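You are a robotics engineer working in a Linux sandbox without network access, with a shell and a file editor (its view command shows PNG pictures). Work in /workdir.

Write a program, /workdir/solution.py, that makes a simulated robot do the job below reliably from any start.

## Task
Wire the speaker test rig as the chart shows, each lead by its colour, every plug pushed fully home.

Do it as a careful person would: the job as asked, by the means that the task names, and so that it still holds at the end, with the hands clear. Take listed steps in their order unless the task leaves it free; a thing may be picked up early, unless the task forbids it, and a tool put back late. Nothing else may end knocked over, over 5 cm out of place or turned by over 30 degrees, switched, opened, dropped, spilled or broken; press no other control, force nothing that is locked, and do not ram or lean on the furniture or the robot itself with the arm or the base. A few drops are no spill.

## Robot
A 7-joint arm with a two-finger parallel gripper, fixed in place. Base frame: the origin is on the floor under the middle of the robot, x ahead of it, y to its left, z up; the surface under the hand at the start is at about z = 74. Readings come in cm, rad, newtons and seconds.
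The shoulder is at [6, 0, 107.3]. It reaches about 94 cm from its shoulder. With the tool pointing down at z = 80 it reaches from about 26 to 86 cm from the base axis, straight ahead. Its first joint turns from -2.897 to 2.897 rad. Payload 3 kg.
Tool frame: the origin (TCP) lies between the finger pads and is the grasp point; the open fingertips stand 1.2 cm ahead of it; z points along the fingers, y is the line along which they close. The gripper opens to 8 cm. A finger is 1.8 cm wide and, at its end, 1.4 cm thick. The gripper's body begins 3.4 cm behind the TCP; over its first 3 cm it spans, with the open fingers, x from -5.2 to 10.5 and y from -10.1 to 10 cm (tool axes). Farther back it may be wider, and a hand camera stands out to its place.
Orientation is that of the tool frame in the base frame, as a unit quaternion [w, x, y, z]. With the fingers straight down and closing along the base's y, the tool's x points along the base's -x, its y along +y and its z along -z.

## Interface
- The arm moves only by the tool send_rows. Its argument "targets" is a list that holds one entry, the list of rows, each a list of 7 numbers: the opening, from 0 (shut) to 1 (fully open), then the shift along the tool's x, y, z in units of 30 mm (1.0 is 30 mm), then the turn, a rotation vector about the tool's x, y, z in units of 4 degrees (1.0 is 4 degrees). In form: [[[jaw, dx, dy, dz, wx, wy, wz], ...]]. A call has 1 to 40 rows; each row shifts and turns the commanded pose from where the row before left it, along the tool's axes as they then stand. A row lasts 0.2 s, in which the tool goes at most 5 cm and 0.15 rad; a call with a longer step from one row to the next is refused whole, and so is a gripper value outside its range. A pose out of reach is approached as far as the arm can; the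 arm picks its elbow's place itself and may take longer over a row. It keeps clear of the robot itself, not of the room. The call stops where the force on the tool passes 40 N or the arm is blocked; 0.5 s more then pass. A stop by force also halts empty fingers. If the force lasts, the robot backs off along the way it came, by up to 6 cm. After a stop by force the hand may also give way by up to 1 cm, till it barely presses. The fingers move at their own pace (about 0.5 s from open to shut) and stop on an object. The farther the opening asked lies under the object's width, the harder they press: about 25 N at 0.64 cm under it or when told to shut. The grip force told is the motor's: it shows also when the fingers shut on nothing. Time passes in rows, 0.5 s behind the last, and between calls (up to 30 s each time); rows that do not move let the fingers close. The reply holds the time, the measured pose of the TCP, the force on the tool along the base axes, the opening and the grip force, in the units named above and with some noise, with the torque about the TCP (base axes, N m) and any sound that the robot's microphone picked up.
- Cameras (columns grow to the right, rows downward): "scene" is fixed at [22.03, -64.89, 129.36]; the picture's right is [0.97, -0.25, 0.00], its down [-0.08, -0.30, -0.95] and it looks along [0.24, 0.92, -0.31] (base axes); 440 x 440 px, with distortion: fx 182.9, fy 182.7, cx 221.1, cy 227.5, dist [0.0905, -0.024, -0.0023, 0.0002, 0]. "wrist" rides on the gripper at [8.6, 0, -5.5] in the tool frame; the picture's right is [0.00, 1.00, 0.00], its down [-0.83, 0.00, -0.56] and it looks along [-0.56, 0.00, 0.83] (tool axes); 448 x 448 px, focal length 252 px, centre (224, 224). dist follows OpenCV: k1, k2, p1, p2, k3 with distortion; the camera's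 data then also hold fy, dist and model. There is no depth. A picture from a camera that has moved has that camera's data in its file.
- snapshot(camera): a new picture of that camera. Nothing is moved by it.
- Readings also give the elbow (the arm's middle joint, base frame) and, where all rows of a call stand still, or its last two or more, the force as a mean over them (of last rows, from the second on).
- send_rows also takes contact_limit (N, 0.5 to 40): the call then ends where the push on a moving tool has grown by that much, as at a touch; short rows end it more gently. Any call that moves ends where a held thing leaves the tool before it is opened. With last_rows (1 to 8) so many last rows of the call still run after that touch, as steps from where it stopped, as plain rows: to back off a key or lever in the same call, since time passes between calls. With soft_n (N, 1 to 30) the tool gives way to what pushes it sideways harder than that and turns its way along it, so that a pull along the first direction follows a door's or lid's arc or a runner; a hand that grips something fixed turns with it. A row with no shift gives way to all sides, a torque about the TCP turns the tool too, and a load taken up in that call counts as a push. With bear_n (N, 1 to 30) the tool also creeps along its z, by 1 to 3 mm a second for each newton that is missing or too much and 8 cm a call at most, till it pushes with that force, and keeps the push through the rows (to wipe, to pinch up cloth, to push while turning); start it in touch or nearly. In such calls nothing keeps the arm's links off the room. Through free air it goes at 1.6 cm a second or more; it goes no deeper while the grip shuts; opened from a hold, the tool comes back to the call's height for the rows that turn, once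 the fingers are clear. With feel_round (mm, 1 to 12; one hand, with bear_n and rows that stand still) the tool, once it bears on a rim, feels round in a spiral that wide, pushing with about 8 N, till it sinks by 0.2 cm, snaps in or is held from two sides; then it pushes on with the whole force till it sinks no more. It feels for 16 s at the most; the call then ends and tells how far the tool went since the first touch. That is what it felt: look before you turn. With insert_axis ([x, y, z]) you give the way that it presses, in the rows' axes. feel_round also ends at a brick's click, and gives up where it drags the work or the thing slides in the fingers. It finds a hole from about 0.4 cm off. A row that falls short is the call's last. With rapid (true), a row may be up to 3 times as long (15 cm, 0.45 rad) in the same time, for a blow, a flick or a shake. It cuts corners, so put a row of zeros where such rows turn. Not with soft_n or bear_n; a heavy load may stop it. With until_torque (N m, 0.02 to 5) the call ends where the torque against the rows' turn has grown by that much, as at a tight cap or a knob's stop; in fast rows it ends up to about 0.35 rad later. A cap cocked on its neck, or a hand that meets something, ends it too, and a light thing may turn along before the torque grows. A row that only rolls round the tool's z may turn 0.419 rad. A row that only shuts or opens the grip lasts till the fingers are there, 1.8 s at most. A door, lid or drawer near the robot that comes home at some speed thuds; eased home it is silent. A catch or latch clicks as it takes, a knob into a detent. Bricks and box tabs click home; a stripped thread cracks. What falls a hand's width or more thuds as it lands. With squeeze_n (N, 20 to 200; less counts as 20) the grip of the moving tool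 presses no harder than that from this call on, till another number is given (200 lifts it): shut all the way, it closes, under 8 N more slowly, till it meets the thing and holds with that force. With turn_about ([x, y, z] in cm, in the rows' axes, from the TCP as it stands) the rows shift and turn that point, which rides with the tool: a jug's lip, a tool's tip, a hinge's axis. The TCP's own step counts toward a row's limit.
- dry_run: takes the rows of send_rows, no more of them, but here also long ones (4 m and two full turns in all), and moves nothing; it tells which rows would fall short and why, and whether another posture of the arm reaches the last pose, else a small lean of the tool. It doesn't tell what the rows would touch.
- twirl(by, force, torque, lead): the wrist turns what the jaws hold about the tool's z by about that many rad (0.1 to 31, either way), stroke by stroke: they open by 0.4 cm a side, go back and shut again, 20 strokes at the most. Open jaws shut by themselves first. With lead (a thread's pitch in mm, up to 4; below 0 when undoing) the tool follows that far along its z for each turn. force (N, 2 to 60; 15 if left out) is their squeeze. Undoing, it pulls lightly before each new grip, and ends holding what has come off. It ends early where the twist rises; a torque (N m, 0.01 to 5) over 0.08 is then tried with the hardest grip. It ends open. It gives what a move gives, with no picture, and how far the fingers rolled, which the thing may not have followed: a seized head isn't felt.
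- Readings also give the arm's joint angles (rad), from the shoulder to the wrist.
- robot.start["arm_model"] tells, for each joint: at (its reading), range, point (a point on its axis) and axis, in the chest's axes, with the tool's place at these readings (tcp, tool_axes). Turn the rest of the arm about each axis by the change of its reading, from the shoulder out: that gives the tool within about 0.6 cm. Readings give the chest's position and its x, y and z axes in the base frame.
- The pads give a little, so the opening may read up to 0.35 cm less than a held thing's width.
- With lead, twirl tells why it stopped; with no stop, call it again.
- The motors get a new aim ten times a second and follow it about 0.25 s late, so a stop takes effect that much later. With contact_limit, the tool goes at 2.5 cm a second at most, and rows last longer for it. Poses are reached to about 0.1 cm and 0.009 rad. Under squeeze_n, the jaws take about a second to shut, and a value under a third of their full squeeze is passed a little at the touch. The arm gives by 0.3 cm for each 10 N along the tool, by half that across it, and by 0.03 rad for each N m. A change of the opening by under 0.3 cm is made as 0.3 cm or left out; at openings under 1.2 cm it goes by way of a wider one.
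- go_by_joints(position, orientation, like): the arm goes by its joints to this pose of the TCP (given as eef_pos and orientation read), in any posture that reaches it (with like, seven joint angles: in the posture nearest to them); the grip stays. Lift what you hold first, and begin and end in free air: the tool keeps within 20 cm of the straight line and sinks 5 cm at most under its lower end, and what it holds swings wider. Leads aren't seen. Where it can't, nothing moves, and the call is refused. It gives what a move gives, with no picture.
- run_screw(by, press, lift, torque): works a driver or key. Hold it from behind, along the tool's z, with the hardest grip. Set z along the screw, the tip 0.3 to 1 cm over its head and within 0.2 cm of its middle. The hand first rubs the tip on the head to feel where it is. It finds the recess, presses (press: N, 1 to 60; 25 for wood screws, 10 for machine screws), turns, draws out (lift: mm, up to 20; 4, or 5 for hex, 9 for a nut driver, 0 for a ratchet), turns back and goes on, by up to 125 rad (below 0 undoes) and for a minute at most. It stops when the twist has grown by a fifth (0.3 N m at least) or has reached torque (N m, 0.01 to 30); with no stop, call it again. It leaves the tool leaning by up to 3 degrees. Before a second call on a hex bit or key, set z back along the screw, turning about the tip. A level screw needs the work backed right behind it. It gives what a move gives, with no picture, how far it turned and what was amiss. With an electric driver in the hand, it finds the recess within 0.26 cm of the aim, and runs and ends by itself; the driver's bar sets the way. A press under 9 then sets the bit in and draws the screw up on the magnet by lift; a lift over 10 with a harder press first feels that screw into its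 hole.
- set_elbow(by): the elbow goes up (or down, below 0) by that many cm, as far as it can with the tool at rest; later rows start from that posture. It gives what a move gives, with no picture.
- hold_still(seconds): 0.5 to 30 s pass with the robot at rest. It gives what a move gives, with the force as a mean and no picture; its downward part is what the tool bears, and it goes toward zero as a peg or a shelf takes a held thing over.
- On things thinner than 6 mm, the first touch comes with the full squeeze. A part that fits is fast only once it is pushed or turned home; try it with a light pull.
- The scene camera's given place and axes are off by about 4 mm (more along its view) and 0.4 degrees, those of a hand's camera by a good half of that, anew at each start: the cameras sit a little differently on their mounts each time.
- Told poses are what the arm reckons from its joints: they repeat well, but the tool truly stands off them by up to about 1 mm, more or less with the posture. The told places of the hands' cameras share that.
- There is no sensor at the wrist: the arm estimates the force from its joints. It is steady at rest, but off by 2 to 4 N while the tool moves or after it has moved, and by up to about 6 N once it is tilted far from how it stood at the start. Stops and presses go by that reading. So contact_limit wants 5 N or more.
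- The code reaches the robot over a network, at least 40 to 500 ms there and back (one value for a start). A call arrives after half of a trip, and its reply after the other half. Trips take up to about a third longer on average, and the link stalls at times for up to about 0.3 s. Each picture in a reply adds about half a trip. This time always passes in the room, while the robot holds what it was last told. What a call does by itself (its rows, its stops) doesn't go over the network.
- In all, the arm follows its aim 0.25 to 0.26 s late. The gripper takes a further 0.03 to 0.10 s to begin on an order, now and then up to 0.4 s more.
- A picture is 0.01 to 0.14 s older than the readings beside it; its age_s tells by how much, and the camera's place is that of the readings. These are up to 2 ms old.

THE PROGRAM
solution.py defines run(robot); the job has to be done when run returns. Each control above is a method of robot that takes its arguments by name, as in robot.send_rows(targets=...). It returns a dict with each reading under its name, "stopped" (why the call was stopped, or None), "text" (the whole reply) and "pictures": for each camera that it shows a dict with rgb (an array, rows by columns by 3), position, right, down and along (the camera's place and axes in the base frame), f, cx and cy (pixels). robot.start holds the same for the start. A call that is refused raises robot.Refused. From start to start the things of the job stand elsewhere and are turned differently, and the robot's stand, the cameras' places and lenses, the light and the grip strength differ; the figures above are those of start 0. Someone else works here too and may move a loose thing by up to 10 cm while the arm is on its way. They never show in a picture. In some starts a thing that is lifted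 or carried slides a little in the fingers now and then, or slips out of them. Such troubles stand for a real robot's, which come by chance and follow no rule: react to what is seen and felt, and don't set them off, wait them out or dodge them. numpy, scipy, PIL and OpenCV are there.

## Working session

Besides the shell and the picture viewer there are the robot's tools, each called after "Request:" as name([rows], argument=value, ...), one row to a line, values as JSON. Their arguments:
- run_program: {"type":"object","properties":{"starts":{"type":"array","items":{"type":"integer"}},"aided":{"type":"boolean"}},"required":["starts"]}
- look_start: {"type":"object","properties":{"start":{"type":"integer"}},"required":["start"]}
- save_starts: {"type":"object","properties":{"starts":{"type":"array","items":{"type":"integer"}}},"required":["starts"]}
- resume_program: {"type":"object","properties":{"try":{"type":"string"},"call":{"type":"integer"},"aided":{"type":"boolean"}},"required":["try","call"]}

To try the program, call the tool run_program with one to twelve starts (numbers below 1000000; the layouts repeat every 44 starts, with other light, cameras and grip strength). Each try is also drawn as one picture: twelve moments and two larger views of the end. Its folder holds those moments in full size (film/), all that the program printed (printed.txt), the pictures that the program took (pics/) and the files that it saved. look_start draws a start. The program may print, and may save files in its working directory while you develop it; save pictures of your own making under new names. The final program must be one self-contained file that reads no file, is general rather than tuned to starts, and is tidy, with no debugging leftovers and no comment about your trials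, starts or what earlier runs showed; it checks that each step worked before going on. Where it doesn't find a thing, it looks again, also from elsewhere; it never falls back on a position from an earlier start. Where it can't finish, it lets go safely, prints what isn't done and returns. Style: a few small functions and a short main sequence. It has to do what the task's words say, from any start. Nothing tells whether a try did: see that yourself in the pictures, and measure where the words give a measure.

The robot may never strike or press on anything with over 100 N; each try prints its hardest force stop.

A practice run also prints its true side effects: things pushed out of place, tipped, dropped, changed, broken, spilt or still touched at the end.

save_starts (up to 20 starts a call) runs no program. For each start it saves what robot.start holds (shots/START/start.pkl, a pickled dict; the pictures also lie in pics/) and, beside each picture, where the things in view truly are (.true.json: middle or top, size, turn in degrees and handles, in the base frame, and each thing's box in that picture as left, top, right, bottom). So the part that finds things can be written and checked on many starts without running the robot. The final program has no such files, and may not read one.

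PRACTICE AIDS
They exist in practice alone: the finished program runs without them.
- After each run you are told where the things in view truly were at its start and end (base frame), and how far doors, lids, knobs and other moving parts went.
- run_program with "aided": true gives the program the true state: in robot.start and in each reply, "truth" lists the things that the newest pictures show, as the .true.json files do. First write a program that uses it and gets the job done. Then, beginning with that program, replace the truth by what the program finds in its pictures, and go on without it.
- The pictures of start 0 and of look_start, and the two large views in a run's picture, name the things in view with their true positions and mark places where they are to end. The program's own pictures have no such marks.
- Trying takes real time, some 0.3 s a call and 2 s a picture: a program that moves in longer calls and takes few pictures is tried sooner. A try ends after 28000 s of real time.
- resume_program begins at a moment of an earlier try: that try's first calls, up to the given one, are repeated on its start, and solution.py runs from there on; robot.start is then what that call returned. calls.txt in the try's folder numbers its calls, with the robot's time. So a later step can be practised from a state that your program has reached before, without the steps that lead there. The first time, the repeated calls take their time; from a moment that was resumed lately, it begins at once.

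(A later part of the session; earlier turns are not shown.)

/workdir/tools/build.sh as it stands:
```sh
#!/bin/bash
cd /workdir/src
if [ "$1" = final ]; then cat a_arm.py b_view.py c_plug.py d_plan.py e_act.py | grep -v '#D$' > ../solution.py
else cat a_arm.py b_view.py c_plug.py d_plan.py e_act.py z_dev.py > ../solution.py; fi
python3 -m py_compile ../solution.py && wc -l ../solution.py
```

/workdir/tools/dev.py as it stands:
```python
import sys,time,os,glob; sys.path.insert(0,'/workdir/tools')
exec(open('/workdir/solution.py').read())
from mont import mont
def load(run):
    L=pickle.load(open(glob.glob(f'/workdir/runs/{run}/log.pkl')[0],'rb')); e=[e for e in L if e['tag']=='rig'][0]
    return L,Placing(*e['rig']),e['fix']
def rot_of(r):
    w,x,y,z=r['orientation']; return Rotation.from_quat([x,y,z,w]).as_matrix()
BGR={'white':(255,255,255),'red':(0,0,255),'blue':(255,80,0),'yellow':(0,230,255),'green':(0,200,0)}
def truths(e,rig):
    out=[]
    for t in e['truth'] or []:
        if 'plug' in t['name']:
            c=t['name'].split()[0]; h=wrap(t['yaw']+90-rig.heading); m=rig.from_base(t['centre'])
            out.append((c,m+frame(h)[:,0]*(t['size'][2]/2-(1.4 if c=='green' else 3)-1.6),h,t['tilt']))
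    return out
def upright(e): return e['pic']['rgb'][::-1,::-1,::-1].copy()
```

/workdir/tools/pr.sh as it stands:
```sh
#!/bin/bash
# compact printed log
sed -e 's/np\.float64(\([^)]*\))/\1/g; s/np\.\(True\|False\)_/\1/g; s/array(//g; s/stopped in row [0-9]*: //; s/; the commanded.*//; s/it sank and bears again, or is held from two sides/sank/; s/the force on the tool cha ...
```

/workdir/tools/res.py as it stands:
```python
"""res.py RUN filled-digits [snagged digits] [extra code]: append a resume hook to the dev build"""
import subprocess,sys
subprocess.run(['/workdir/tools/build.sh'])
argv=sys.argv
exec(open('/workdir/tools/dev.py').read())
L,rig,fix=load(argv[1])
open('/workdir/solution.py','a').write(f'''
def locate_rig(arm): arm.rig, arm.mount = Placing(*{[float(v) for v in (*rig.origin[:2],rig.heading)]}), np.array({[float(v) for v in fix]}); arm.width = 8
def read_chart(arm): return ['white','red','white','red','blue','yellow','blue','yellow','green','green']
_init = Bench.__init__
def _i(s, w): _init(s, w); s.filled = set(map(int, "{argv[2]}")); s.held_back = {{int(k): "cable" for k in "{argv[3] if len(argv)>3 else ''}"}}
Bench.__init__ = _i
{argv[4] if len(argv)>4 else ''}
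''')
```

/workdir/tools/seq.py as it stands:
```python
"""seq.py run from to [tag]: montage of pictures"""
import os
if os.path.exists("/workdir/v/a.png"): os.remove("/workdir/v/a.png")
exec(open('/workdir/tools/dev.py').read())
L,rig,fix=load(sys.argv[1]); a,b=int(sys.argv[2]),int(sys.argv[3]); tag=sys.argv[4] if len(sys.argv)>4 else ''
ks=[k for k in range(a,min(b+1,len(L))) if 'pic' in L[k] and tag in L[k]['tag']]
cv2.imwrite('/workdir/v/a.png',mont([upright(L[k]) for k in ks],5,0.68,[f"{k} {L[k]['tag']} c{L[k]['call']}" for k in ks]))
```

Request:
resume_program(try="021_start42", call=329)

```text
start 42: the program ran to its end; ended at 753 s after 63 calls; force stops 0; side effects: none; picture: runs/029_start42/film.png
truly, at the start (base frame, cm): white lead middle [40.3, -7.8, 74.3]; white plug middle [53.1, -6.4, 74.7], turned -100.0 degrees; white plug middle [51.9, -13.3, 74.7], turned -100.0 degrees; red lead middle [38.8, 8.9, 74.3]; red plug middle [51.4, 6.4, 74.7], turned -117.0 degrees; red plug middle [48.2, 0.1, 74.7], turned -117.0 degrees; blue lead middle [45.7, -37.1, 74.3]; blue plug middle [57.0, -31.1, 74.7], turned -78.0 degrees; blue plug middle [58.5, -37.9, 74.7], turned -78.0 degrees; yellow lead middle [39.5, -24.7, 74.3]; yellow plug middle [50.7, -18.3, 74.7], turned -76.0 degrees; yellow plug middle [52.4, -25.1, 74.7], turned -76.0 degrees; green lead middle [44.4, -55.5, 74.3]; green plug middle [53.2, -47.2, 74.7], turned -63.0 degrees; green plug middle [56.3, -53.4, 74.7], turned -63.0 degrees
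truly, at the end (base frame, cm): white lead middle [51.5, 2.8, 76.4]; white plug middle [63.2, 11.0, 78.5], turned -90.0 degrees; white plug middle [63.2, -3.0, 78.5], turned -90.0 degrees; red lead middle [51.5, 0.7, 76.3]; red plug middle [63.2, 6.0, 78.5], turned -90.0 degrees; red plug middle [63.2, -7.5, 78.5], turned -90.0 degrees; blue lead middle [51.3, -20.8, 76.4]; blue plug middle [63.2, -14.5, 78.5], turned -90.0 degrees; blue plug middle [63.2, -28.0, 78.5], turned -90.0 degrees; yellow lead middle [51.4, -25.7, 76.3]; yellow plug middle [63.2, -19.0, 78.5], turned -90.0 degrees; yellow plug middle [63.2, -33.0, 78.5], turned -90.0 degrees; green lead middle [44.4, -55.5, 74.3]; green plug middle [53.2, -47.2, 74.7], turned -63.0 degrees; green plug middle [56.3, -53.4, 74.7], turned -63.0 degrees
Not done: [0, 1, 2, 3, 4, 5, 6, 7, 8, 9]
calls 63 pictures 11 time 753.2
```

```bash
cd /workdir && bash tools/pr.sh 029_start42 | cut -c1-200; python3 tools/show.py 029_start42 7
```

```text
== 7 yellow 7 [-10.4 -38.5 74.7 -35.3 -1.1 4.3] cost 2.06 at [ 0.6 -0. 0.9] head -35 tilt 15 w 3.0 side -2.2 BODY
 above [-0.04 0.06 -0.01 1.3 -0.16 0.25] 0.68
 short 0.13
 opening 1.33 force 23
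 put down at [-10.4 -43.5 75.7]
 NOT PLUGGED
== 11 yellow 7 [-10.4 -43.6 74.8 -34.5 0.4 -0.8] cost 0.00 at [-0.5 0. 0.9] head -35 tilt 15 w 3.0 side 0.0 fit
 above [ 0.01 0.03 -0.03 0.25 -0.49 0.09] 0.76
 short 0.07
 opening 1.33 force 24
 lift at [-0. -0.]
 held [ 0.28 -0.07 -1.15 -0.05 -14.9 0.16] 0.8 guess [ 0.22 -0. -1.1 0. -15. 0. ] front -15.4
 hole [ 0. -0.01 0.01]
 feel [ 1.93 -0.03 0.05] sank
 push 26.0, past home 0.12
 gap 7 yellow 0.13 share 0.65 dy 0.01 pitch -0 roll 3 1
Not done: [0, 1, 2, 3, 4, 5, 6, 7, 8, 9]
calls 63 pictures 11 time 753.2
```

View /workdir/v/a.png

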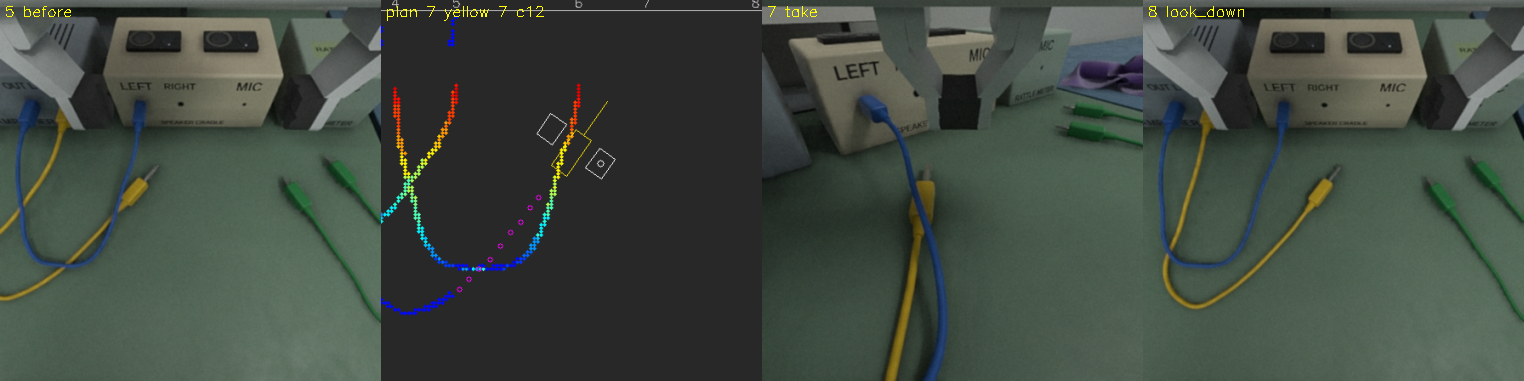

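```bash
cd /workdir && python3 tools/res.py 021_start42 0123456789 "" ""; tail -3 runs/021_start42/calls.txt
```

```text
1164 ../solution.py
647 1261.9 s go_by_joints
648 1262.4 s snapshot
649 1265.8 s send_rows
```

Request:
resume_program(try="021_start42", call=647)

```text
start 42: the program ran to its end; ended at 1455 s after 103 calls; force stops 0; side effects: none; picture: runs/030_start42/film.png
truly, at the start (base frame, cm): white lead middle [40.3, -7.8, 74.3]; white plug middle [53.1, -6.4, 74.7], turned -100.0 degrees; white plug middle [51.9, -13.3, 74.7], turned -100.0 degrees; red lead middle [38.8, 8.9, 74.3]; red plug middle [51.4, 6.4, 74.7], turned -117.0 degrees; red plug middle [48.2, 0.1, 74.7], turned -117.0 degrees; blue lead middle [45.7, -37.1, 74.3]; blue plug middle [57.0, -31.1, 74.7], turned -78.0 degrees; blue plug middle [58.5, -37.9, 74.7], turned -78.0 degrees; yellow lead middle [39.5, -24.7, 74.3]; yellow plug middle [50.7, -18.3, 74.7], turned -76.0 degrees; yellow plug middle [52.4, -25.1, 74.7], turned -76.0 degrees; green lead middle [44.4, -55.5, 74.3]; green plug middle [53.2, -47.2, 74.7], turned -63.0 degrees; green plug middle [56.3, -53.4, 74.7], turned -63.0 degrees
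truly, at the end (base frame, cm): white lead middle [51.5, 2.8, 76.4]; white plug middle [63.2, 11.0, 78.5], turned -90.0 degrees; white plug middle [63.2, -3.0, 78.5], turned -90.0 degrees; red lead middle [51.5, 0.7, 76.3]; red plug middle [63.2, 6.0, 78.5], turned -90.0 degrees
All ten plugs are home.
calls 102 pictures 26 time 1450.0
```

```bash
cd /workdir && bash tools/pr.sh 030_start42 | grep -v "gap [0-689]" | cut -c1-200; python3 tools/seq.py 030_start42 0 60 p
```

```text
 gap 7 yellow 0.36 share 0.82 dy 0.00 pitch -0 roll -1 2
 push 25.4, past home -0.11
 gap 7 yellow 0.31 share 0.84 dy -0.02 pitch -0 roll 1 2
 push 25.8, past home -0.17
 held [ 0.59 -0.04 -0.98 0.21 -14.99 -0.14] 0.76 guess [ 0.6 0. -0.8 0. -15.05 0. ] front -8.0
 hole [ 0. -0.01 0.04]
 feel [ 0.44 -0.23 -0.46] None
 held [ 0.46 -0.04 -1.21 0.08 -23.38 0.03] 0.79 guess [ 0.63 -0.04 -0.8 0. -7.99 0. ] front -19.4
 hole [ 0. -0. 0.02]
 feel [2.05 0. 0.02] sank
 push 26.6, past home 0.17
 gap 7 yellow 0.07 share 0.83 dy -0.02 pitch -0 roll 2 2
All ten plugs are home.
calls 102 pictures 26 time 1450.0
```

```bash
cd /workdir && tools/build.sh && rm -rf src_v3 && cp -r src src_v3
```

```text
1164 ../solution.py
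```

Request:
run_program(starts=[89,51,55,68,69,74,86,73,44,46,49,54])

```text
start 89: the program ran to its end; ended at 895 s after 723 calls; force stops 0; side effects: none; picture: runs/031_start89/film.png
truly, at the start (base frame, cm): white lead middle [44.7, 14.7, 74.3]; white plug middle [51.9, 25.4, 74.7], turned -50.0 degrees; white plug middle [56.4, 20.0, 74.7], turned -50.0 degrees; red lead middle [40.4, 24.8, 74.3]; red plug middle [41.6, 37.6, 74.7], turned -21.0 degrees; red plug middle [48.1, 35.1, 74.7], turned -21.0 degrees; blue lead middle [58.6, 3.7, 74.3]; blue plug middle [66.6, 13.7, 74.7], turned -54.0 degrees; blue plug middle [70.7, 8.0, 74.7], turned -54.0 degrees; yellow lead middle [49.1, 12.1, 74.4]; yellow plug middle [55.3, 23.5, 74.7], turned -45.0 degrees; yellow plug middle [60.2, 18.5, 74.7], turned -45.0 degrees; green lead middle [76.8, -7.7, 74.3]; green plug middle [75.3, 4.3, 74.7], turned -10.0 degrees; green plug middle [82.2, 3.1, 74.7], turned -10.0 degrees
truly, at the end (base frame, cm): white lead middle [39.3, 34.3, 76.5]; white plug middle [40.5, 48.9, 78.5], turned -45.0 degrees; white plug middle [50.3, 39.0, 78.5], turned -45.0 degrees; red lead middle [40.0, 32.7, 76.1]; red plug middle [44.0, 45.4, 78.5], turned -45.0 degrees; red plug middle [53.5, 35.8, 78.5], turned -45.0 degrees; blue lead middle [54.7, 17.9, 76.2]; blue plug middle [58.5, 30.9, 78.5], turned -45.0 degrees; blue plug middle [68.0, 21.3, 78.5], turned -45.0 degrees; yellow lead middle [53.1, 18.9, 76.4]; yellow plug middle [46.8, 32.5, 74.8], turned -48.0 degrees; yellow plug middle [71.6, 17.8, 78.5], turned -45.0 degrees; green lead middle [72.8, -0.4, 76.3]; green plug middle [76.6, 11.6, 78.5], turned -45.0 degrees; green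 plug middle [84.8, 3.4, 78.5], turned -44.0 degrees; purple cloth middle [96.5, -15.2, 75.4], its own corners [[84.6, -19.9, 75.2], [94.0, -26.0, 74.1], [107.1, -18.5, 74.1], [95.0, -1.1, 74.1]], 34% lying open
Not done: empty sockets: [5]; not surely home: []
calls 722 pictures 234 time 891.5

start 51: the program ran to its end; ended at 985 s after 564 calls; force stops 0; side effects: none; picture: runs/031_start51/film.png
truly, at the start (base frame, cm): white lead middle [45.8, 12.5, 74.3]; white plug middle [50.2, 23.7, 74.7], turned -41.0 degrees; white plug middle [56.8, 20.6, 74.7], turned -42.0 degrees; red lead middle [40.1, 27.7, 74.3]; red plug middle [39.0, 40.5, 74.7], turned -11.0 degrees; red plug middle [45.9, 39.2, 74.7], turned -11.0 degrees; blue lead middle [52.6, 1.9, 74.3]; blue plug middle [59.0, 13.1, 74.7], turned -45.0 degrees; blue plug middle [63.9, 8.1, 74.7], turned -45.0 degrees; yellow lead middle [47.1, 12.0, 74.4]; yellow plug middle [54.6, 23.1, 74.7], turned -46.0 degrees; yellow plug middle [58.4, 17.0, 74.7], turned -48.0 degrees; green lead middle [70.1, -10.9, 74.3]; green plug middle [73.5, 0.7, 74.7], turned -33.0 degrees; green plug middle [79.4, -3.1, 74.7], turned -33.0 degrees
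truly, at the end (base frame, cm): white lead middle [41.6, 34.4, 76.5]; white plug middle [40.5, 48.9, 78.5], turned -45.0 degrees; white plug middle [50.4, 39.0, 78.5], turned -44.0 degrees; red lead middle [42.7, 30.8, 76.6]; red plug middle [44.0, 45.4, 78.5], turned -44.0 degrees; red plug middle [53.5, 35.8, 78.5], turned -45.0 degrees; blue lead middle [56.3, 16.7, 76.4]; yellow lead middle [57.7, 15.3, 76.4]; green lead middle [72.8, -0.4, 76.4]
truly, parts that move: door lever turns from 0 (shut) to 40 (open) degrees: -0 at the start, -0 to -0 on the way, -0 at the end
All ten plugs are home.
calls 563 pictures 92 time 981.4

start 55: the program ran to its end; ended at 1055 s after 575 calls; force stops 0; side effects: none; picture: runs/031_start55/film.png
truly, at the start (base frame, cm): white lead middle [50.0, 24.9, 74.3]; white plug middle [56.1, 36.3, 74.7], turned -45.0 degrees; white plug middle [61.1, 31.4, 74.7], turned -45.0 degrees; red lead middle [40.4, 40.9, 74.3]; red plug middle [42.7, 53.6, 74.7], turned -26.0 degrees; red plug middle [49.0, 50.5, 74.7], turned -26.0 degrees; blue lead middle [62.2, 6.1, 74.3]; blue plug middle [61.2, 19.0, 74.7], turned -11.0 degrees; blue plug middle [68.0, 17.4, 74.7], turned -10.0 degrees; yellow lead middle [50.5, 19.8, 74.4]; yellow plug middle [55.9, 31.5, 74.7], turned -41.0 degrees; yellow plug middle [61.2, 26.9, 74.7], turned -41.0 degrees; green lead middle [62.7, -4.1, 74.3]; green plug middle [68.1, 7.0, 74.7], turned -40.0 degrees; green plug middle [73.1, 1.8, 74.7], turned -44.0 degrees
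truly, at the end (base frame, cm): white lead middle [45.2, 45.0, 76.5]; white plug middle [44.0, 59.5, 78.5], turned -45.0 degrees; white plug middle [53.9, 49.6, 78.5], turned -45.0 degrees; red lead middle [48.1, 41.1, 76.8]; red plug middle [47.5, 55.9, 78.5], turned -44.0 degrees; red plug middle [57.0, 46.4, 78.5], turned -44.0 degrees; blue lead middle [58.1, 28.5, 76.6]; blue plug middle [62.0, 41.5, 78.5], turned -45.0 degrees; blue plug middle [71.6, 31.9, 78.5], turned -45.0 degrees; yellow lead middle [61.6, 25.2, 76.3]; yellow plug middle [65.2, 38.3, 78.5], turned -45.0 degrees; yellow plug middle [75.1, 28.4, 78.5], turned -45.0 degrees; green lead middle [76.8, 9.8, 76.3]; green plug middle [80.2, 22.2, 78.5], turned -45.0 degrees; green plug middle [88.3, 14.1, 78.5], turned -45.0 degrees
All ten plugs are home.
calls 574 pictures 97 time 1050.9

start 68: the program ran to its end; ended at 764 s after 452 calls; force stops 0; side effects: none; picture: runs/031_start68/film.png
truly, at the start (base frame, cm): white lead middle [37.7, -11.1, 74.4]; white plug middle [50.8, -9.2, 74.7], turned -95.0 degrees; white plug middle [49.2, -16.2, 74.7], turned -96.0 degrees; red lead middle [39.3, 9.0, 74.3]; red plug middle [51.9, 11.5, 74.7], turned -95.0 degrees; red plug middle [51.4, 4.5, 74.7], turned -95.0 degrees; blue lead middle [31.9, -34.3, 74.4]; blue plug middle [41.8, -26.1, 74.7], turned -67.0 degrees; blue plug middle [44.7, -32.5, 74.7], turned -66.0 degrees; yellow lead middle [38.3, -16.0, 74.3]; yellow plug middle [50.7, -12.5, 74.7], turned -90.0 degrees; yellow plug middle [50.7, -19.5, 74.7], turned -90.0 degrees; green lead middle [38.1, -38.7, 74.3]
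truly, at the end (base frame, cm): white lead middle [46.4, 9.5, 76.4]; white plug middle [58.2, 16.0, 78.5], turned -90.0 degrees; white plug middle [58.2, 2.0, 78.5], turned -90.0 degrees; red lead middle [46.3, 4.3, 76.3]; red plug middle [58.2, 11.0, 78.5], turned -90.0 degrees; red plug middle [58.2, -2.5, 78.5], turned -90.0 degrees; blue lead middle [46.3, -15.9, 76.4]; yellow lead middle [46.3, -21.0, 76.4]
truly, parts that move: door lever turns from 0 (shut) to 40 (open) degrees: -0 at the start, -0 to -0 on the way, -0 at the end
All ten plugs are home.
calls 451 pictures 76 time 760.1

start 69: the program ran to its end; ended at 1158 s after 659 calls; force stops 0; side effects: none; picture: runs/031_start69/film.png
truly, at the start (base frame, cm): white lead middle [41.1, -0.6, 74.4]; white plug middle [52.4, -3.6, 74.7], turned -127.0 degrees; white plug middle [50.8, -10.4, 74.7], turned -121.0 degrees; red lead middle [42.8, 7.7, 74.4]; red plug middle [56.1, 9.0, 74.7], turned -97.0 degrees; red plug middle [53.9, 2.4, 74.7], turned -97.0 degrees; blue lead middle [40.2, -28.2, 74.3]; blue plug middle [52.8, -30.9, 74.7], turned -118.0 degrees; blue plug middle [49.5, -37.1, 74.7], turned -118.0 degrees; yellow lead middle [39.4, -16.7, 74.3]; yellow plug middle [52.3, -16.3, 74.7], turned -104.0 degrees; yellow plug middle [50.6, -23.1, 74.7], turned -104.0 degrees; green lead middle [45.0, -43.4, 74.3]; green plug middle [57.1, -43.6, 74.7], turned -108.0 degrees; green plug middle [55.0, -50.2, 74.7], turned -108.0 degrees
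truly, at the end (base frame, cm): white lead middle [51.4, 4.6, 76.4]; white plug middle [63.2, 11.0, 78.5], turned -90.0 degrees; white plug middle [63.2, -3.0, 78.5], turned -90.0 degrees; red lead middle [51.6, 1.1, 76.3]; red plug middle [63.2, 6.0, 78.5], turned -90.0 degrees; red plug middle [63.1, -7.5, 78.5], turned -90.0 degrees; blue lead middle [51.5, -22.4, 76.4]; blue plug middle [63.2, -14.5, 78.5], turned -90.0 degrees; blue plug middle [63.2, -28.0, 78.5], turned -90.0 degrees; yellow lead middle [51.5, -24.6, 76.3]; yellow plug middle [63.2, -19.0, 78.5], turned -90.0 degrees; yellow plug middle [63.2, -33.0, 78.5], turned -90.0 degrees; green lead middle [51.2, -46.8, 76.3]; green plug middle [62.4, -41.0, 78.5], turned -90.0 degrees; green plug middle [62.4, -52.5, 78.5], turned -90.0 degrees; purple cloth middle [57.5, -74.0, 75.4], its own corners [[45.8, -68.9, 75.2], [48.1, -79.8, 74.1], [62.6, -83.8, 74.1], [66.4, -62.9, 74.1]], 34% lying open
truly, parts that move: door lever turns from 0 (shut) to 40 (open) degrees: -0 at the start, -0 to -0 on the way, -0 at the end
All ten plugs are home.
calls 658 pictures 103 time 1154.7

start 74: the program ran to its end; ended at 715 s after 441 calls; force stops 0; side effects: none; picture: runs/031_start74/film.png
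truly, at the start (base frame, cm): white lead middle [40.9, 40.6, 74.3]; red lead middle [29.0, 49.7, 74.3]; blue lead middle [54.3, 19.5, 74.4]; blue plug middle [66.7, 25.3, 74.7], turned -75.0 degrees; blue plug middle [66.3, 18.1, 74.7], turned -77.0 degrees; yellow lead middle [49.0, 22.9, 74.4]; yellow plug middle [52.0, 35.3, 74.7], turned -27.0 degrees; yellow plug middle [57.6, 32.5, 74.7], turned -30.0 degrees; green lead middle [65.2, 2.3, 74.3]; green plug middle [73.0, 11.6, 74.7], turned -57.0 degrees; green plug middle [76.8, 5.7, 74.7], turned -57.0 degrees
truly, at the end (base frame, cm): white lead middle [37.9, 49.0, 76.4]; white plug middle [40.4, 63.1, 78.5], turned -45.0 degrees; white plug middle [50.3, 53.2, 78.5], turned -45.0 degrees; red lead middle [39.4, 47.7, 76.2]; red plug middle [44.0, 59.5, 78.5], turned -45.0 degrees; red plug middle [53.5, 50.0, 78.5], turned -45.0 degrees; blue lead middle [59.7, 31.5, 77.3]; yellow lead middle [58.9, 29.6, 76.1]; green lead middle [72.7, 13.8, 76.3]
truly, parts that move: door lever turns from 0 (shut) to 40 (open) degrees: -0 at the start, -0 to -0 on the way, -0 at the end
All ten plugs are home.
calls 440 pictures 81 time 712.0

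start 86: the program ran to its end; ended at 847 s after 472 calls; force stops 0; side effects: none; picture: runs/031_start86/film.png
truly, at the start (base frame, cm): white lead middle [40.3, -7.8, 74.3]; white plug middle [53.1, -6.4, 74.7], turned -100.0 degrees; white plug middle [51.9, -13.3, 74.7], turned -100.0 degrees; red lead middle [38.8, 8.9, 74.3]; red plug middle [51.4, 6.3, 74.7], turned -117.0 degrees; red plug middle [48.2, 0.1, 74.7], turned -117.0 degrees; blue lead middle [45.7, -37.2, 74.3]; blue plug middle [57.0, -31.1, 74.7], turned -78.0 degrees; blue plug middle [58.5, -37.9, 74.7], turned -78.0 degrees; yellow lead middle [39.5, -24.8, 74.3]; yellow plug middle [50.7, -18.3, 74.7], turned -76.0 degrees; yellow plug middle [52.4, -25.1, 74.7], turned -76.0 degrees; green lead middle [44.4, -55.5, 74.3]; green plug middle [53.2, -47.2, 74.7], turned -63.0 degrees; green plug middle [56.3, -53.4, 74.7], turned -63.0 degrees
truly, at the end (base frame, cm): white lead middle [51.5, 2.7, 76.5]; white plug middle [63.2, 11.0, 78.5], turned -90.0 degrees; white plug middle [63.2, -3.0, 78.5], turned -90.0 degrees; red lead middle [51.5, 0.5, 76.3]; red plug middle [63.2, 6.0, 78.5], turned -90.0 degrees; red plug middle [63.2, -7.5, 78.5], turned -90.0 degrees; blue lead middle [51.3, -20.8, 76.4]; blue plug middle [63.2, -14.5, 78.5], turned -90.0 degrees; yellow lead middle [51.3, -25.7, 76.3]; yellow plug middle [63.2, -19.0, 78.5], turned -90.0 degrees; yellow plug middle [63.2, -33.0, 78.5], turned -90.0 degrees; green lead middle [51.2, -46.7, 76.3]; green plug middle [62.4, -41.0, 78.5], turned -90.0 degrees; green plug middle [62.4, -52.5, 78.5], turned -90.0 degrees
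truly, parts that move: door lever turns from 0 (shut) to 40 (open) degrees: -0 at the start, -0 to -0 on the way, -0 at the end
All ten plugs are home.
calls 471 pictures 78 time 843.7

start 73: the program ran to its end; ended at 672 s after 427 calls; force stops 0; side effects: none; picture: runs/031_start73/film.png
truly, at the start (base frame, cm): white lead middle [39.3, 27.5, 74.3]; white plug middle [42.1, 40.1, 74.7], turned -28.0 degrees; white plug middle [48.2, 36.8, 74.7], turned -28.0 degrees; red lead middle [26.9, 39.1, 74.3]; red plug middle [33.1, 50.4, 74.7], turned -45.0 degrees; red plug middle [38.1, 45.5, 74.7], turned -45.0 degrees; blue lead middle [42.8, 10.4, 74.2]; blue plug middle [51.3, 20.1, 74.7], turned -57.0 degrees; blue plug middle [55.1, 14.2, 74.7], turned -57.0 degrees; yellow lead middle [56.3, 18.1, 74.3]; yellow plug middle [56.7, 31.0, 74.7], turned -18.0 degrees; yellow plug middle [63.4, 28.8, 74.7], turned -18.0 degrees; green lead middle [73.5, -4.9, 74.3]; green plug middle [77.3, 6.6, 74.7], turned -35.0 degrees; green plug middle [83.0, 2.6, 74.7], turned -35.0 degrees
truly, at the end (base frame, cm): white lead middle [38.1, 41.8, 76.4]; white plug middle [40.5, 56.0, 78.5], turned -45.0 degrees; white plug middle [50.3, 46.1, 78.5], turned -45.0 degrees; red lead middle [39.7, 40.1, 76.5]; red plug middle [44.0, 52.5, 78.5], turned -45.0 degrees; red plug middle [53.5, 42.9, 78.5], turned -45.0 degrees; green lead middle [72.8, 6.7, 76.4]
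All ten plugs are home.
calls 426 pictures 76 time 667.8

start 44: the program ran to its end; ended at 832 s after 490 calls; force stops 0; side effects: none; picture: runs/031_start44/film.png
truly, at the start (base frame, cm): white lead middle [39.8, 27.5, 74.3]; white plug middle [46.2, 38.6, 74.7], turned -42.0 degrees; white plug middle [51.1, 33.7, 74.7], turned -48.0 degrees; red lead middle [30.5, 28.0, 74.3]; red plug middle [31.9, 40.3, 74.7], turned -18.0 degrees; red plug middle [34.9, 39.7, 74.7], turned -7.0 degrees; blue lead middle [61.6, 2.7, 74.4]; blue plug middle [66.1, 14.8, 74.7], turned -36.0 degrees; blue plug middle [71.7, 10.6, 74.7], turned -36.0 degrees; yellow lead middle [44.8, 16.6, 74.3]; yellow plug middle [54.2, 25.4, 74.7], turned -63.0 degrees; yellow plug middle [57.4, 19.2, 74.7], turned -63.0 degrees; green lead middle [67.8, 2.6, 74.3]; green plug middle [78.2, 8.8, 74.7], turned -75.0 degrees; green plug middle [79.8, 2.0, 74.7], turned -74.0 degrees
truly, at the end (base frame, cm): white lead middle [38.2, 34.7, 76.4]; white plug middle [40.4, 48.9, 78.5], turned -45.0 degrees; white plug middle [50.3, 39.0, 78.5], turned -45.0 degrees; red lead middle [39.9, 32.8, 76.2]; red plug middle [44.0, 45.4, 78.5], turned -45.0 degrees; red plug middle [53.5, 35.8, 78.5], turned -45.0 degrees; blue lead middle [56.1, 16.8, 76.4]; yellow lead middle [57.7, 15.2, 76.1]; green lead middle [72.8, -0.4, 76.4]; green plug middle [84.8, 3.5, 78.5], turned -45.0 degrees
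truly, parts that move: door lever turns from 0 (shut) to 40 (open) degrees: -0 at the start, -0 to -0 on the way, -0 at the end
All ten plugs are home.
calls 489 pictures 89 time 828.7

start 46: the program ran to its end; ended at 797 s after 428 calls; force stops 0; side effects: none; picture: runs/031_start46/film.png
truly, at the start (base frame, cm): white lead middle [27.5, 30.1, 74.3]; white plug middle [36.6, 38.8, 74.7], turned -56.0 degrees; white plug middle [39.9, 33.5, 74.7], turned -63.0 degrees; red lead middle [19.4, 36.2, 74.3]; red plug middle [27.3, 46.4, 74.7], turned -54.0 degrees; red plug middle [31.5, 40.7, 74.7], turned -54.0 degrees; blue lead middle [52.0, 10.7, 74.3]; blue plug middle [61.4, 19.5, 74.7], turned -62.0 degrees; blue plug middle [64.6, 13.3, 74.7], turned -62.0 degrees; yellow lead middle [36.1, 25.0, 74.3]; yellow plug middle [47.6, 31.1, 74.7], turned -76.0 degrees; yellow plug middle [49.0, 24.2, 74.7], turned -78.0 degrees; green lead middle [62.2, 5.0, 74.3]; green plug middle [71.8, 12.5, 74.7], turned -69.0 degrees; green plug middle [74.3, 6.0, 74.7], turned -69.0 degrees
truly, at the end (base frame, cm): white lead middle [30.8, 42.0, 76.4]; white plug middle [33.4, 56.0, 78.5], turned -45.0 degrees; white plug middle [43.3, 46.1, 78.5], turned -45.0 degrees; red lead middle [32.3, 40.7, 76.3]; red plug middle [36.9, 52.5, 78.5], turned -45.0 degrees; red plug middle [46.4, 42.9, 78.5], turned -45.0 degrees; blue lead middle [47.5, 25.1, 76.4]; blue plug middle [51.4, 38.0, 78.5], turned -45.0 degrees; blue plug middle [61.0, 28.4, 78.5], turned -45.0 degrees; yellow lead middle [51.2, 21.5, 76.3]; yellow plug middle [54.6, 34.8, 78.5], turned -45.0 degrees; yellow plug middle [64.5, 24.9, 78.5], turned -45.0 degrees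; green lead middle [65.7, 6.7, 76.4]; green plug middle [69.6, 18.7, 78.5], turned -45.0 degrees; green plug middle [77.7, 10.5, 78.5], turned -45.0 degrees
All ten plugs are home.
calls 427 pictures 74 time 793.2

start 49: the program ran to its end; ended at 686 s after 445 calls; force stops 0; side effects: none; picture: runs/031_start49/film.png
truly, at the start (base frame, cm): white lead middle [38.4, 37.5, 74.3]; white plug middle [41.3, 50.1, 74.7], turned -29.0 degrees; white plug middle [47.4, 46.7, 74.7], turned -29.0 degrees; red lead middle [27.0, 51.9, 74.3]; red plug middle [34.9, 62.0, 74.7], turned -54.0 degrees; red plug middle [39.1, 56.4, 74.7], turned -54.0 degrees; blue lead middle [61.3, 21.5, 74.3]; blue plug middle [65.1, 33.8, 74.7], turned -33.0 degrees; blue plug middle [71.0, 30.0, 74.7], turned -33.0 degrees; yellow lead middle [52.1, 26.0, 74.3]; yellow plug middle [52.7, 38.9, 74.7], turned -18.0 degrees; yellow plug middle [59.4, 36.7, 74.7], turned -18.0 degrees; green lead middle [67.8, 8.8, 74.3]; green plug middle [73.0, 19.7, 74.7], turned -42.0 degrees; green plug middle [78.2, 15.0, 74.7], turned -42.0 degrees
truly, at the end (base frame, cm): white lead middle [37.8, 56.1, 76.4]; white plug middle [40.4, 70.1, 78.5], turned -45.0 degrees; white plug middle [50.3, 60.2, 78.5], turned -45.0 degrees; red lead middle [39.4, 54.8, 76.3]; red plug middle [44.0, 66.6, 78.5], turned -45.0 degrees; red plug middle [53.5, 57.1, 78.5], turned -45.0 degrees; blue lead middle [54.7, 39.1, 76.4]; blue plug middle [58.5, 52.1, 78.5], turned -45.0 degrees; blue plug middle [68.0, 42.6, 78.5], turned -45.0 degrees; yellow lead middle [58.1, 35.8, 76.3]; yellow plug middle [61.7, 48.9, 78.5], turned -45.0 degrees; yellow plug middle [71.6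, 39.0, 78.5], turned -45.0 degrees; green lead middle [72.8, 20.8, 76.3]; green plug middle [76.6, 32.8, 78.5], turned -45.0 degrees; green plug middle [84.8, 24.7, 78.5], turned -44.0 degrees
All ten plugs are home.
calls 444 pictures 73 time 682.4

start 54: the program ran to its end; ended at 714 s after 426 calls; force stops 0; side effects: none; picture: runs/031_start54/film.png
truly, at the start (base frame, cm): white lead middle [27.7, 31.5, 74.3]; white plug middle [35.7, 41.6, 74.7], turned -54.0 degrees; white plug middle [39.8, 35.9, 74.7], turned -54.0 degrees; red lead middle [20.7, 40.4, 74.3]; red plug middle [25.5, 52.4, 74.7], turned -37.0 degrees; red plug middle [31.0, 48.1, 74.7], turned -37.0 degrees; blue lead middle [47.4, 7.8, 74.3]; blue plug middle [54.4, 18.6, 74.7], turned -49.0 degrees; blue plug middle [59.0, 13.3, 74.7], turned -49.0 degrees; yellow lead middle [40.4, 26.9, 74.3]; yellow plug middle [51.4, 33.7, 74.7], turned -74.0 degrees; yellow plug middle [53.3, 26.9, 74.7], turned -74.0 degrees; green lead middle [66.6, 2.7, 74.3]; green plug middle [73.7, 12.5, 74.7], turned -52.0 degrees; green plug middle [77.9, 7.0, 74.7], turned -52.0 degrees
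truly, at the end (base frame, cm): white lead middle [30.8, 42.0, 76.3]; white plug middle [33.4, 56.0, 78.5], turned -45.0 degrees; white plug middle [43.3, 46.1, 78.5], turned -45.0 degrees; red lead middle [32.4, 40.4, 76.5]; red plug middle [36.9, 52.5, 78.5], turned -45.0 degrees; red plug middle [46.4, 42.9, 78.5], turned -45.0 degrees; blue lead middle [48.9, 24.0, 76.4]; blue plug middle [51.4, 38.0, 78.5], turned -45.0 degrees; blue plug middle [61.0, 28.4, 78.5], turned -45.0 degrees; yellow lead middle [50.4, 22.4, 76.3]; yellow plug middle [54.6, 34.8, 78.5], turned -45.0 degrees; yellow plug middle [64.5, 24.9, 78.5], turned -45.0 degrees; green lead middle [65.7, 6.7, 76.4]; green plug middle [69.6, 18.7, 78.5], turned -45.0 degrees; green plug middle [77.7, 10.5, 78.5], turned -45.0 degrees
All ten plugs are home.
calls 425 pictures 74 time 710.2
```

```bash
cd /workdir; python3 tools/sum.py 031 | cut -c1-300 | head -120
```

```text
# 031_start44 0 ] 29 0.2 | order 23107546889
   30 red 3 [-11.9 -3.2 74.7 38.3 0.3 -4.6] cost 0.55 at [-1.3 -0.2 0.9] head 38 tilt 15 w 2.3 side 0.0 fit | short 0.10 | opening 1.32  | lift at [-0. -1.] | held [ 1.45 -0.12 -1.75 0.02 -8.17 0.05] 0.83  front -8.7 | feel [ 1.36 -0.01 0.31] sank | push 25.5, past home -1.54 | held [ 1.47 -0.1 -1.8
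   77 green 8 [ -2.5 -55.1 74.6 -30.7 1.3 8.9] cost 0.58 at [-0.9 0. 1.1] head -1 tilt 26 w 4.3 side 0.0 fit | short 0.03 | opening 1.41  | lift at [-7.2 0.5] | held [ 1.03 -0.1 -1.81 0.02 -33.61 -0.14] 0.8  front -34.1 | put down at [-11.9 -52.1 75.9] | NOT PLUGGED
   82 green 8 [-10.4 -52.1 74.8 -1. -1.7 -6.2] cost 0.00 at [-0.5 -0. 0.9] head -1 tilt 15 w 3.0 side 0.0 fit | short 0.06 | opening 1.32  | lift at [ 0. -0.] | held [ 0.54 -0.14 -1.29 0. -12.96 0.01] 0.76  front -13.5 | feel [ 1.11 -0.04 -0.02] sank | push 26.7, past home 0.34 | gap 8 green 0.30  0
   final 0.02 0.05 0.03 0.04 0.06 0.05 0.02 0.10 0.11 0.05 ['All ten plugs are home.', 'calls 489 pictures 89 time 828.7']
# 031_start46 0 ] 28 0.1 | order 13002475689
   26 white 0 [-13.7 -16.6 74.7 -36.6 -1. 1.4] cost 1.74 at [-9.8 -0.3 0.6] head -31 tilt 8 w 2.2 side 0.0 CABLE | short 0.11 | opening 0.30  | put down at [-20.8 -12. 75.4] | NOT PLUGGED
   final 0.01 0.05 0.05 0.08 0.11 0.11 0.09 0.10 0.09 0.08 ['All ten plugs are home.', 'calls 427 pictures 74 time 793.2']
# 031_start49 2  27 0.09 | order 31002547689
   28 white 0 [-15.3 -15. 74.8 17. -0.2 0.7] cost 1.50 at [-5.7 0.1 0.6] head 16 tilt 8 w 2.2 side 0.0 CABLE | short 0.09 | opening 0.29  | put down at [-17.7 -12. 75.4] | NOT PLUGGED
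   final 0.11 0.12 0.11 0.08 0.13 0.10 0.08 0.12 0.12 0.12 ['All ten plugs are home.', 'calls 444 pictures 73 time 682.4']
# 031_start51 0 ] 29 0.1 | order 3102467775555589
   46 blue 6 [-13.2 -44.6 74.7 -54.8 0.2 7.6] cost 0.00 at [-0.5 -0. 0.9] head -55 tilt 15 w 3.0 side 0.0 fit | short 0.07 | opening 1.32  | lift at [0. 0.] | held [ 0.42 0.02 -1.2 -0.21 -14.53 0.04] 0.78  front -15.0 | feel [ 1.94 -0.02 -0.04] sank | push 25.7, past home -0.86 | gap 6 blue 1.15  0.
   53 yellow 7 [-15.6 -27.2 74.8 -54.9 0.2 7.8] cost 1.30 at [-2. 0. 0.9] head -70 tilt 15 w 3.5 side 0.0 BODY | short 0.09 | opening 1.32  | put down at [-13. -31.2 75.7] | [274] stop in ['put_down', 'shift']: contact | NOT PLUGGED
   57 yellow 7 [-12.9 -29.4 74.7 -50.8 0.9 7.3] cost 1.38 at [-3.9 0.1 0.6] head -57 tilt 8 w 2.2 side 0.0 CABLE | short 0.10 | opening 0.26  | put down at [-14.9 -33.3 75.4] | NOT PLUGGED
   67 yellow 5 [ -7.9 -14.9 74.8 9.8 -0.8 -1. ] cost 1.61 at [-0.2 0.2 1. ] head 10 tilt 26 w 2.3 side 2.2 fit | [348] stop in ['take']: contact | short 1.23 | opening 2.29 force 0 | NOT PLUGGED
   71 yellow 5 [ -8.3 -13.5 75. 48.6 -4.3 -9. ] cost 1.62 at [-8. -0. 1.3] head 52 tilt 8 w 2.2 side 0.0 CABLE | short 0.09 | opening 0.29  | put down at [-19. -11.6 76.1] | [368] stop in ['put_down', 'shift']: contact | NOT PLUGGED
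   75 yellow 5 [ -9.6 -13.4 74.9 32.3 -2.5 -1.5] cost 0.28 at [-0.2 0. 1. ] head 32 tilt 20 w 2.3 side 0.0 fit | short 0.08 | opening 1.32  | [394] stop in ['plug_in']: contact | put down at [-11.2 -22.4 75.8] | NOT PLUGGED
   81 yellow 5 [-12. -22.9 74.8 -22.9 -0. -1.7] cost 1.73 at [-5.2 -1.9 0.6] head 27 tilt 8 w 2.2 side -1.0 CABLE | short 0.10 | opening 0.31  | put down at [-24.2 -25.9 75.4] | NOT PLUGGED
   85 yellow 5 [-19.1 -23.6 74.8 5.2 -1.8 0.5] cost 0.14 at [-0.5 -0.2 0.9] head 5 tilt 15 w 2.3 side 0.0 fit | short 0.11 | opening 1.32  | lift at [-0. -0.] | held [ 0.32 0.05 -1.29 -0.12 -14.91 0.07] 0.85  front -15.4 | feel [ 1.84 -0.01 0.03] sank | push 27.1, past home -0.92 | gap 5 yellow 1.18
   final 0.02 0.05 0.05 0.16 0.11 0.07 0.09 0.10 0.09 0.09 ['All ten plugs are home.', 'calls 563 pictures 92 time 981.4']
# 031_start54 3  29 0.27 | order 02317544689
   53 blue 4 [-13.3 -41.3 74.8 -3.2 -0.3 -6.9] cost 1.62 at [-8.2 0.3 0.6] head -7 tilt 8 w 2.2 side 0.0 CABLE | short 0.10 | opening 0.32  | put down at [-20.2 -37. 75.4] | NOT PLUGGED
   final 0.10 0.10 0.12 0.12 0.03 0.09 0.00 -0.02 0.02 -0.06 ['All ten plugs are home.', 'calls 425 pictures 74 time 710.2']
# 031_start55 0  28 0.11 | order 3102755555985546
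   50 yellow 5 [-12.1 -10.5 74.7 57.2 0.3 -6.9] cost 0.05 at [-0.5 0. 0.9] head 57 tilt 15 w 3.0 side 0.0 fit | short 0.11 | opening 1.32  | lift at [-0. -0.] | [234] stop in ['plug_in']: contact | put down at [-20.5 -17.5 75.7] | [238] stop in ['put_down', 'shift']: contact | [239] stop in ['put_do
   56 yellow 5 [-13.5 -22.1 74.8 -8.7 1.1 15. ] cost 1.57 at [-4.5 -1.1 0.5] head 32 tilt 8 w 2.2 side 0.0 CABLE | short 0.14 | opening 0.30  | put down at [-16.5 -27.2 75.4] | NOT PLUGGED
   60 yellow 5 [-12.7 -21.9 75.1 11.2 2. 7.9] cost 0.31 at [-0.5 -0. 1.3] head 11 tilt 15 w 2.3 side -1.0 fit | short 0.07 | opening 1.35  | lift at [ 0.2 -3. ] | [288] stop in ['plug_in']: contact | put down at [-11.5 -25.9 76.1] | [290] stop in ['put_down', 'shift']: contact | NOT PLUGGED
   64 yellow 5 [-11. -23.3 74.7 3.1 1.6 -2.6] cost 1.73 at [-5.5 -1.5 0.6] head 36 tilt 8 w 2.2 side -1.0 CABLE | short 0.08 | opening 0.28  | put down at [-16.5 -29.8 75.4] | [313] stop in ['put_down', 'shift']: contact | NOT PLUGGED
   71 yellow 5 [-10.9 -23.4 74.9 19.4 0.9 -0.7] cost 1.50 at [-0.5 -0.2 1.4] head 19 tilt 20 w 2.3 side -1.0 fit | short 0.07 | opening 1.30  | [345] stop in ['plug_in']: contact | put down at [-11.5 -29.6 76.2] | [349] stop in ['put_down', 'shift']: contact | NOT PLUGGED
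   87 yellow 5 [ -8.1 -25.4 74.7 -4.1 2. -1.2] cost 1.59 at [-4. -0.4 0.7] head 10 tilt 20 w 2.2 side 1.0 CABLE | short 0.05 | opening 0.30  | put down at [-15. -28.8 75.5] | NOT PLUGGED
   final 0.05 0.14 0.05 0.14 0.05 0.06 0.03 0.09 0.04 0.10 ['All ten plugs are home.', 'calls 574 pictures 97 time 1050.9']
# 031_start68 0  29 0.16 | order 31022754689
   35 white 2 [-11.8 -30.6 74.7 -63.2 -1.5 5.1] cost 0.89 at [-0.5 -0.2 1.5] head -78 tilt 26 w 2.8 side 0.0 fit | [150] stop in ['take']: contact | short 0.64 | opening 1.29  | lift at [0.1 4.8] | held [ -0.34 0.11 -2.03 0.11 -30.29 -0.09] 0.72  front -30.3 | put down at [-12.5 -22.8 76.3] | [165] 
   76 green 9 [-11.4 -62.2 74.6 -27.6 1.8 -2.3] cost 0.00 at [-0.5 0. 1. ] head -28 tilt 15 w 3.0 side 0.0 fit | short 0.09 | opening 1.33  | lift at [0. 0.1] | held [ 0.48 0.21 -1.2 0.09 -12.87 0.02] 0.81  front -13.4 | feel [ 1.01 -0.01 0.05] sank | push 25.9, past home -0.29 | gap 9 green 0.58  0
   final 0.04 0.03 0.04 0.05 0.10 0.07 0.09 0.12 0.09 0.13 ['All ten plugs are home.', 'calls 451 pictures 76 time 760.1']
# 031_start69 0  29 0.11 | order 310007544468900000002
   26 white 0 [ -4.8 -19.9 74.8 -11.7 1.1 -0.9] cost 1.68 at [-4. 0.2 0.6] head -19 tilt 8 w 2.2 side -2.2 CABLE | short 0.32 | opening 0.00  | NOT PLUGGED
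   30 white 0 [ -5.1 -20.1 74.6 -27.5 1.2 2.3] cost 1.66 at [-4.1 0. 0.7] head -28 tilt 8 w 2.2 side -1.0 CABLE | short 0.07 | opening 0.28 force 34 | put down at [-15.1 -11.1 75.5] | NOT PLUGGED
   36 white 0 [-11. -13.7 74.8 -15.4 1.3 1.2] cost 3.40 at [-6. 0.5 0.8] head -11 tilt 20 w 2.2 side 0.0 CABLE | short 0.03 | opening 0.45 force 31 | put down at [-29. -17.1 75.6] | [156] stop in ['put_down', 'shift']: contact | NOT PLUGGED
   52 blue 4 [-12. -41.5 74.6 -28.7 2.3 -1.7] cost 1.80 at [-10.7 0. 0.7] head -26 tilt 8 w 2.2 side 0.0 CABLE | short 0.11 | opening 0.28 force 34 | put down at [-21.7 -37.5 75.5] | NOT PLUGGED
   56 blue 4 [-11.9 -41.2 74.7 -23.7 1.2 4.7] cost 1.59 at [-3.9 -0.1 0.6] head -21 tilt 8 w 2.2 side 0.0 CABLE | short 0.09 | opening 0.24 force 34 | put down at [-15.9 -37.3 75.4] | NOT PLUGGED
   84 white 0 [-12.9 -15.4 74.8 -34.4 0.4 1.1] cost 2.96 at [-2. -0.2 1.4] head -4 tilt 26 w 3.6 side -2.2 BODY | short 0.07 | opening 0.00  | NOT PLUGGED
   88 white 0 [-12.5 -14.8 74.8 -30.7 1. -0.5] cost 1.92 at [-1.3 -0.2 1.4] head -1 tilt 26 w 3.6 side 0.0 fit | short 0.12 | opening 0.00  | NOT PLUGGED
   92 white 0 [-11.8 -14.7 74.8 -27.3 -0.5 -0.8] cost 2.51 at [-6.7 0.2 0.6] head -39 tilt 20 w 2.2 side 1.0 CABLE | short 0.09 | opening 0.32 force 34 | put down at [-30.7 -18.6 75.5] | [492] stop in ['put_down', 'shift']: contact | [493] stop in ['put_down', 'shift']: contact | NOT PLUGGED
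   96 white 0 [-13.8 -16.7 74.8 -43.4 -0.5 1.6] cost 5.69 at [-2. -0. 1.5] head -33 tilt 26 w 3.3 side 1.0 BODY | short 0.11 | opening 0.00 force 12 | NOT PLUGGED
   100 white 0 [-12.8 -16.7 74.8 -31.6 -1.2 2.4] cost 3.39 at [-7.9 1.1 0.9] head -65 tilt 8 w 2.2 side 2.2 CABLE | short 0.11 | opening 0.24 force 34 | put down at [-18.9 -8.6 75.7] | NOT PLUGGED
   104 white 0 [-12.5 -14.7 74.9 -35.1 0.6 0.1] cost 2.32 at [-11.9 1.8 0.6] head -54 tilt 20 w 2.2 side 0.0 CABLE | short 0.07 | opening 0.24 force 34 | put down at [-35.9 -16.9 75.5] | [554] short in ['put_down']: can: row 30 (row 30: the arm would meet the robot's body; short by 0.3 cm and 0.017 
   final 0.10 0.12 0.09 0.15 0.10 0.10 0.10 0.08 0.07 0.14 ['All ten plugs are home.', 'calls 658 pictures 103 time 1154.7']
# 031_start73 0  29 0.12 | order 0231754689
   51 yellow 5 [ -7.8 -29.7 74.6 27.7 1. -1.5] cost 0.00 at [-0.5 -0. 1. ] head 28 tilt 15 w 3.0 side 0.0 fit | short 0.11 | opening 1.33  | lift at [-2.4 -0. ] | held [ 0.5 -0.12 -1.21 -0.05 -14.08 0.07] 0.83  front -8.6 | feel [ 0.97 -0.02 0.55] sank | push 25.4, past home -1.60 | held [ 0.44 -0.1
   final 0.07 0.07 0.05 0.04 0.05 0.04 -0.01 0.06 -0.00 0.01 ['All ten plugs are home.', 'calls 426 pictures 76 time 667.8']
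# 031_start74 1  29 0.14 | order 31022475689
   39 white 2 [ -4.8 -19.8 74.7 -16.3 0.6 0.4] cost 1.74 at [-4.1 0. 0.6] head -17 tilt 8 w 2.2 side -2.2 CABLE | short 0.06 | opening 0.30  | put down at [-16.1 -21.8 75.4] | NOT PLUGGED
   55 yellow 7 [ -6.6 -27.6 74.6 -14.8 2.5 2.5] cost 1.75 at [-0.9 0. 1.5] head -15 tilt 26 w 3.0 side -2.2 fit | [250] stop in ['take']: contact | short 0.69 | opening 1.29  | lift at [-3. -2.2] | held [ 0.8 0.02 -2.73 -0.21 -25.26 0.26] 0.75  front -25.8 | feel [ 2.48 0.05 -0.13] sank | push 18.2,
   final 0.01 -0.01 0.06 0.05 0.08 0.08 0.07 0.13 0.12 0.21 ['All ten plugs are home.', 'calls 440 pictures 81 time 712.0']
# 031_start86 0  28 0.08 | order 130002546789
   14 red 1 [-13.4 -4.2 74.7 -27.7 0.3 -1.1] cost 0.00 at [-0.5 0. 0.9] head -28 tilt 15 w 3.0 side 0.0 fit | short 0.07 | opening 1.33  | lift at [ 0.1 -0. ] | held [ 0.53 -0.01 -1.25 0.02 -14.5 0.06] 0.84  front -14.5 | feel [ 1.95 -0.05 -0.01] sank | push 25.4, past home -0.85 | gap 1 red 1.10  0
   27 white 0 [-11.8 -17.3 74.9 -12.1 2.4 -4.2] cost 1.74 at [-10.2 -0.2 0.5] head -13 tilt 8 w 2.2 side 0.0 CABLE | short 0.07 | opening 0.32  | put down at [-22.2 -11.6 75.4] | NOT PLUGGED
   31 white 0 [-12.9 -16.1 74.8 -18.2 -0.2 2.4] cost 1.62 at [-9.7 -0.4 0.6] head -10 tilt 8 w 2.2 side 0.0 CABLE | short 0.10 | opening 0.32  | put down at [-21.7 -11.5 75.4] | NOT PLUGGED
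   67 yellow 7 [-10.4 -38.5 74.7 -35. -2. 4. ] cost 1.47 at [-0.2 -0. 0.9] head -35 tilt 15 w 3.0 side -2.2 fit | short 0.04 | opening 1.33  | lift at [-1.2 -2.8] | held [ 0.14 -0.01 -1.09 0.05 -14.03 0.04] 0.85  front -14.5 | feel [ 1.85 -0.05 -0.01] sank | push 27.5, past home 0.11 | gap 7 yellow 
   79 green 9 [ -7.4 -64. 74.7 -21.1 1.2 4.9] cost 0.00 at [-0.5 0. 0.9] head -21 tilt 15 w 3.0 side 0.0 fit | short 0.10 | opening 1.33  | lift at [-2.8 0. ] | held [ 0.48 0.03 -1.19 0.04 -13.79 0.04] 0.84  front -14.3 | feel [1.1 0.01 0.02] sank | push 27.3, past home 0.13 | gap 9 green 0.35  0.74
   final 0.05 0.09 0.05 0.07 0.08 0.09 0.09 0.11 0.10 0.13 ['All ten plugs are home.', 'calls 471 pictures 78 time 843.7']
# 031_start89 0  28 0.17 | order 130246789
   47 blue 6 [ -9.1 -48.9 74.7 -55.2 0.6 6.9] cost 0.00 at [-0.5 0. 1. ] head -55 tilt 15 w 3.0 side 0.0 fit | short 0.05 | opening 1.32  | lift at [-1.3 0. ] | held [ 0.51 0.12 -1.2 -0.01 -13.99 0.06] 0.77  front -14.5 | feel [ 2.02 -0.05 -0.03] sank | push 25.7, past home 0.13 | gap 6 blue 0.35  0
   final 0.08 0.07 0.08 0.13 0.10 0.58(0.03) 0.08 0.08 0.08 0.11 0.07 0.07 0.10 0.13 0.09 0.57(0.03) 0.10 0.11 0.10 0.11 0.08 0.08 0.08 0.14 0.05 0.53(0.03) 0.09 0.09 0.08 0.11 0.09 0.11 0.11 0.14 0.08 0.55(0.03) 0.14 0.14 0.16 0.10 0.09 0.09 0.08 0.11 0.10 0.57(0.03) 0.12 0.10 0.11 0.08 ['Not done:
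```

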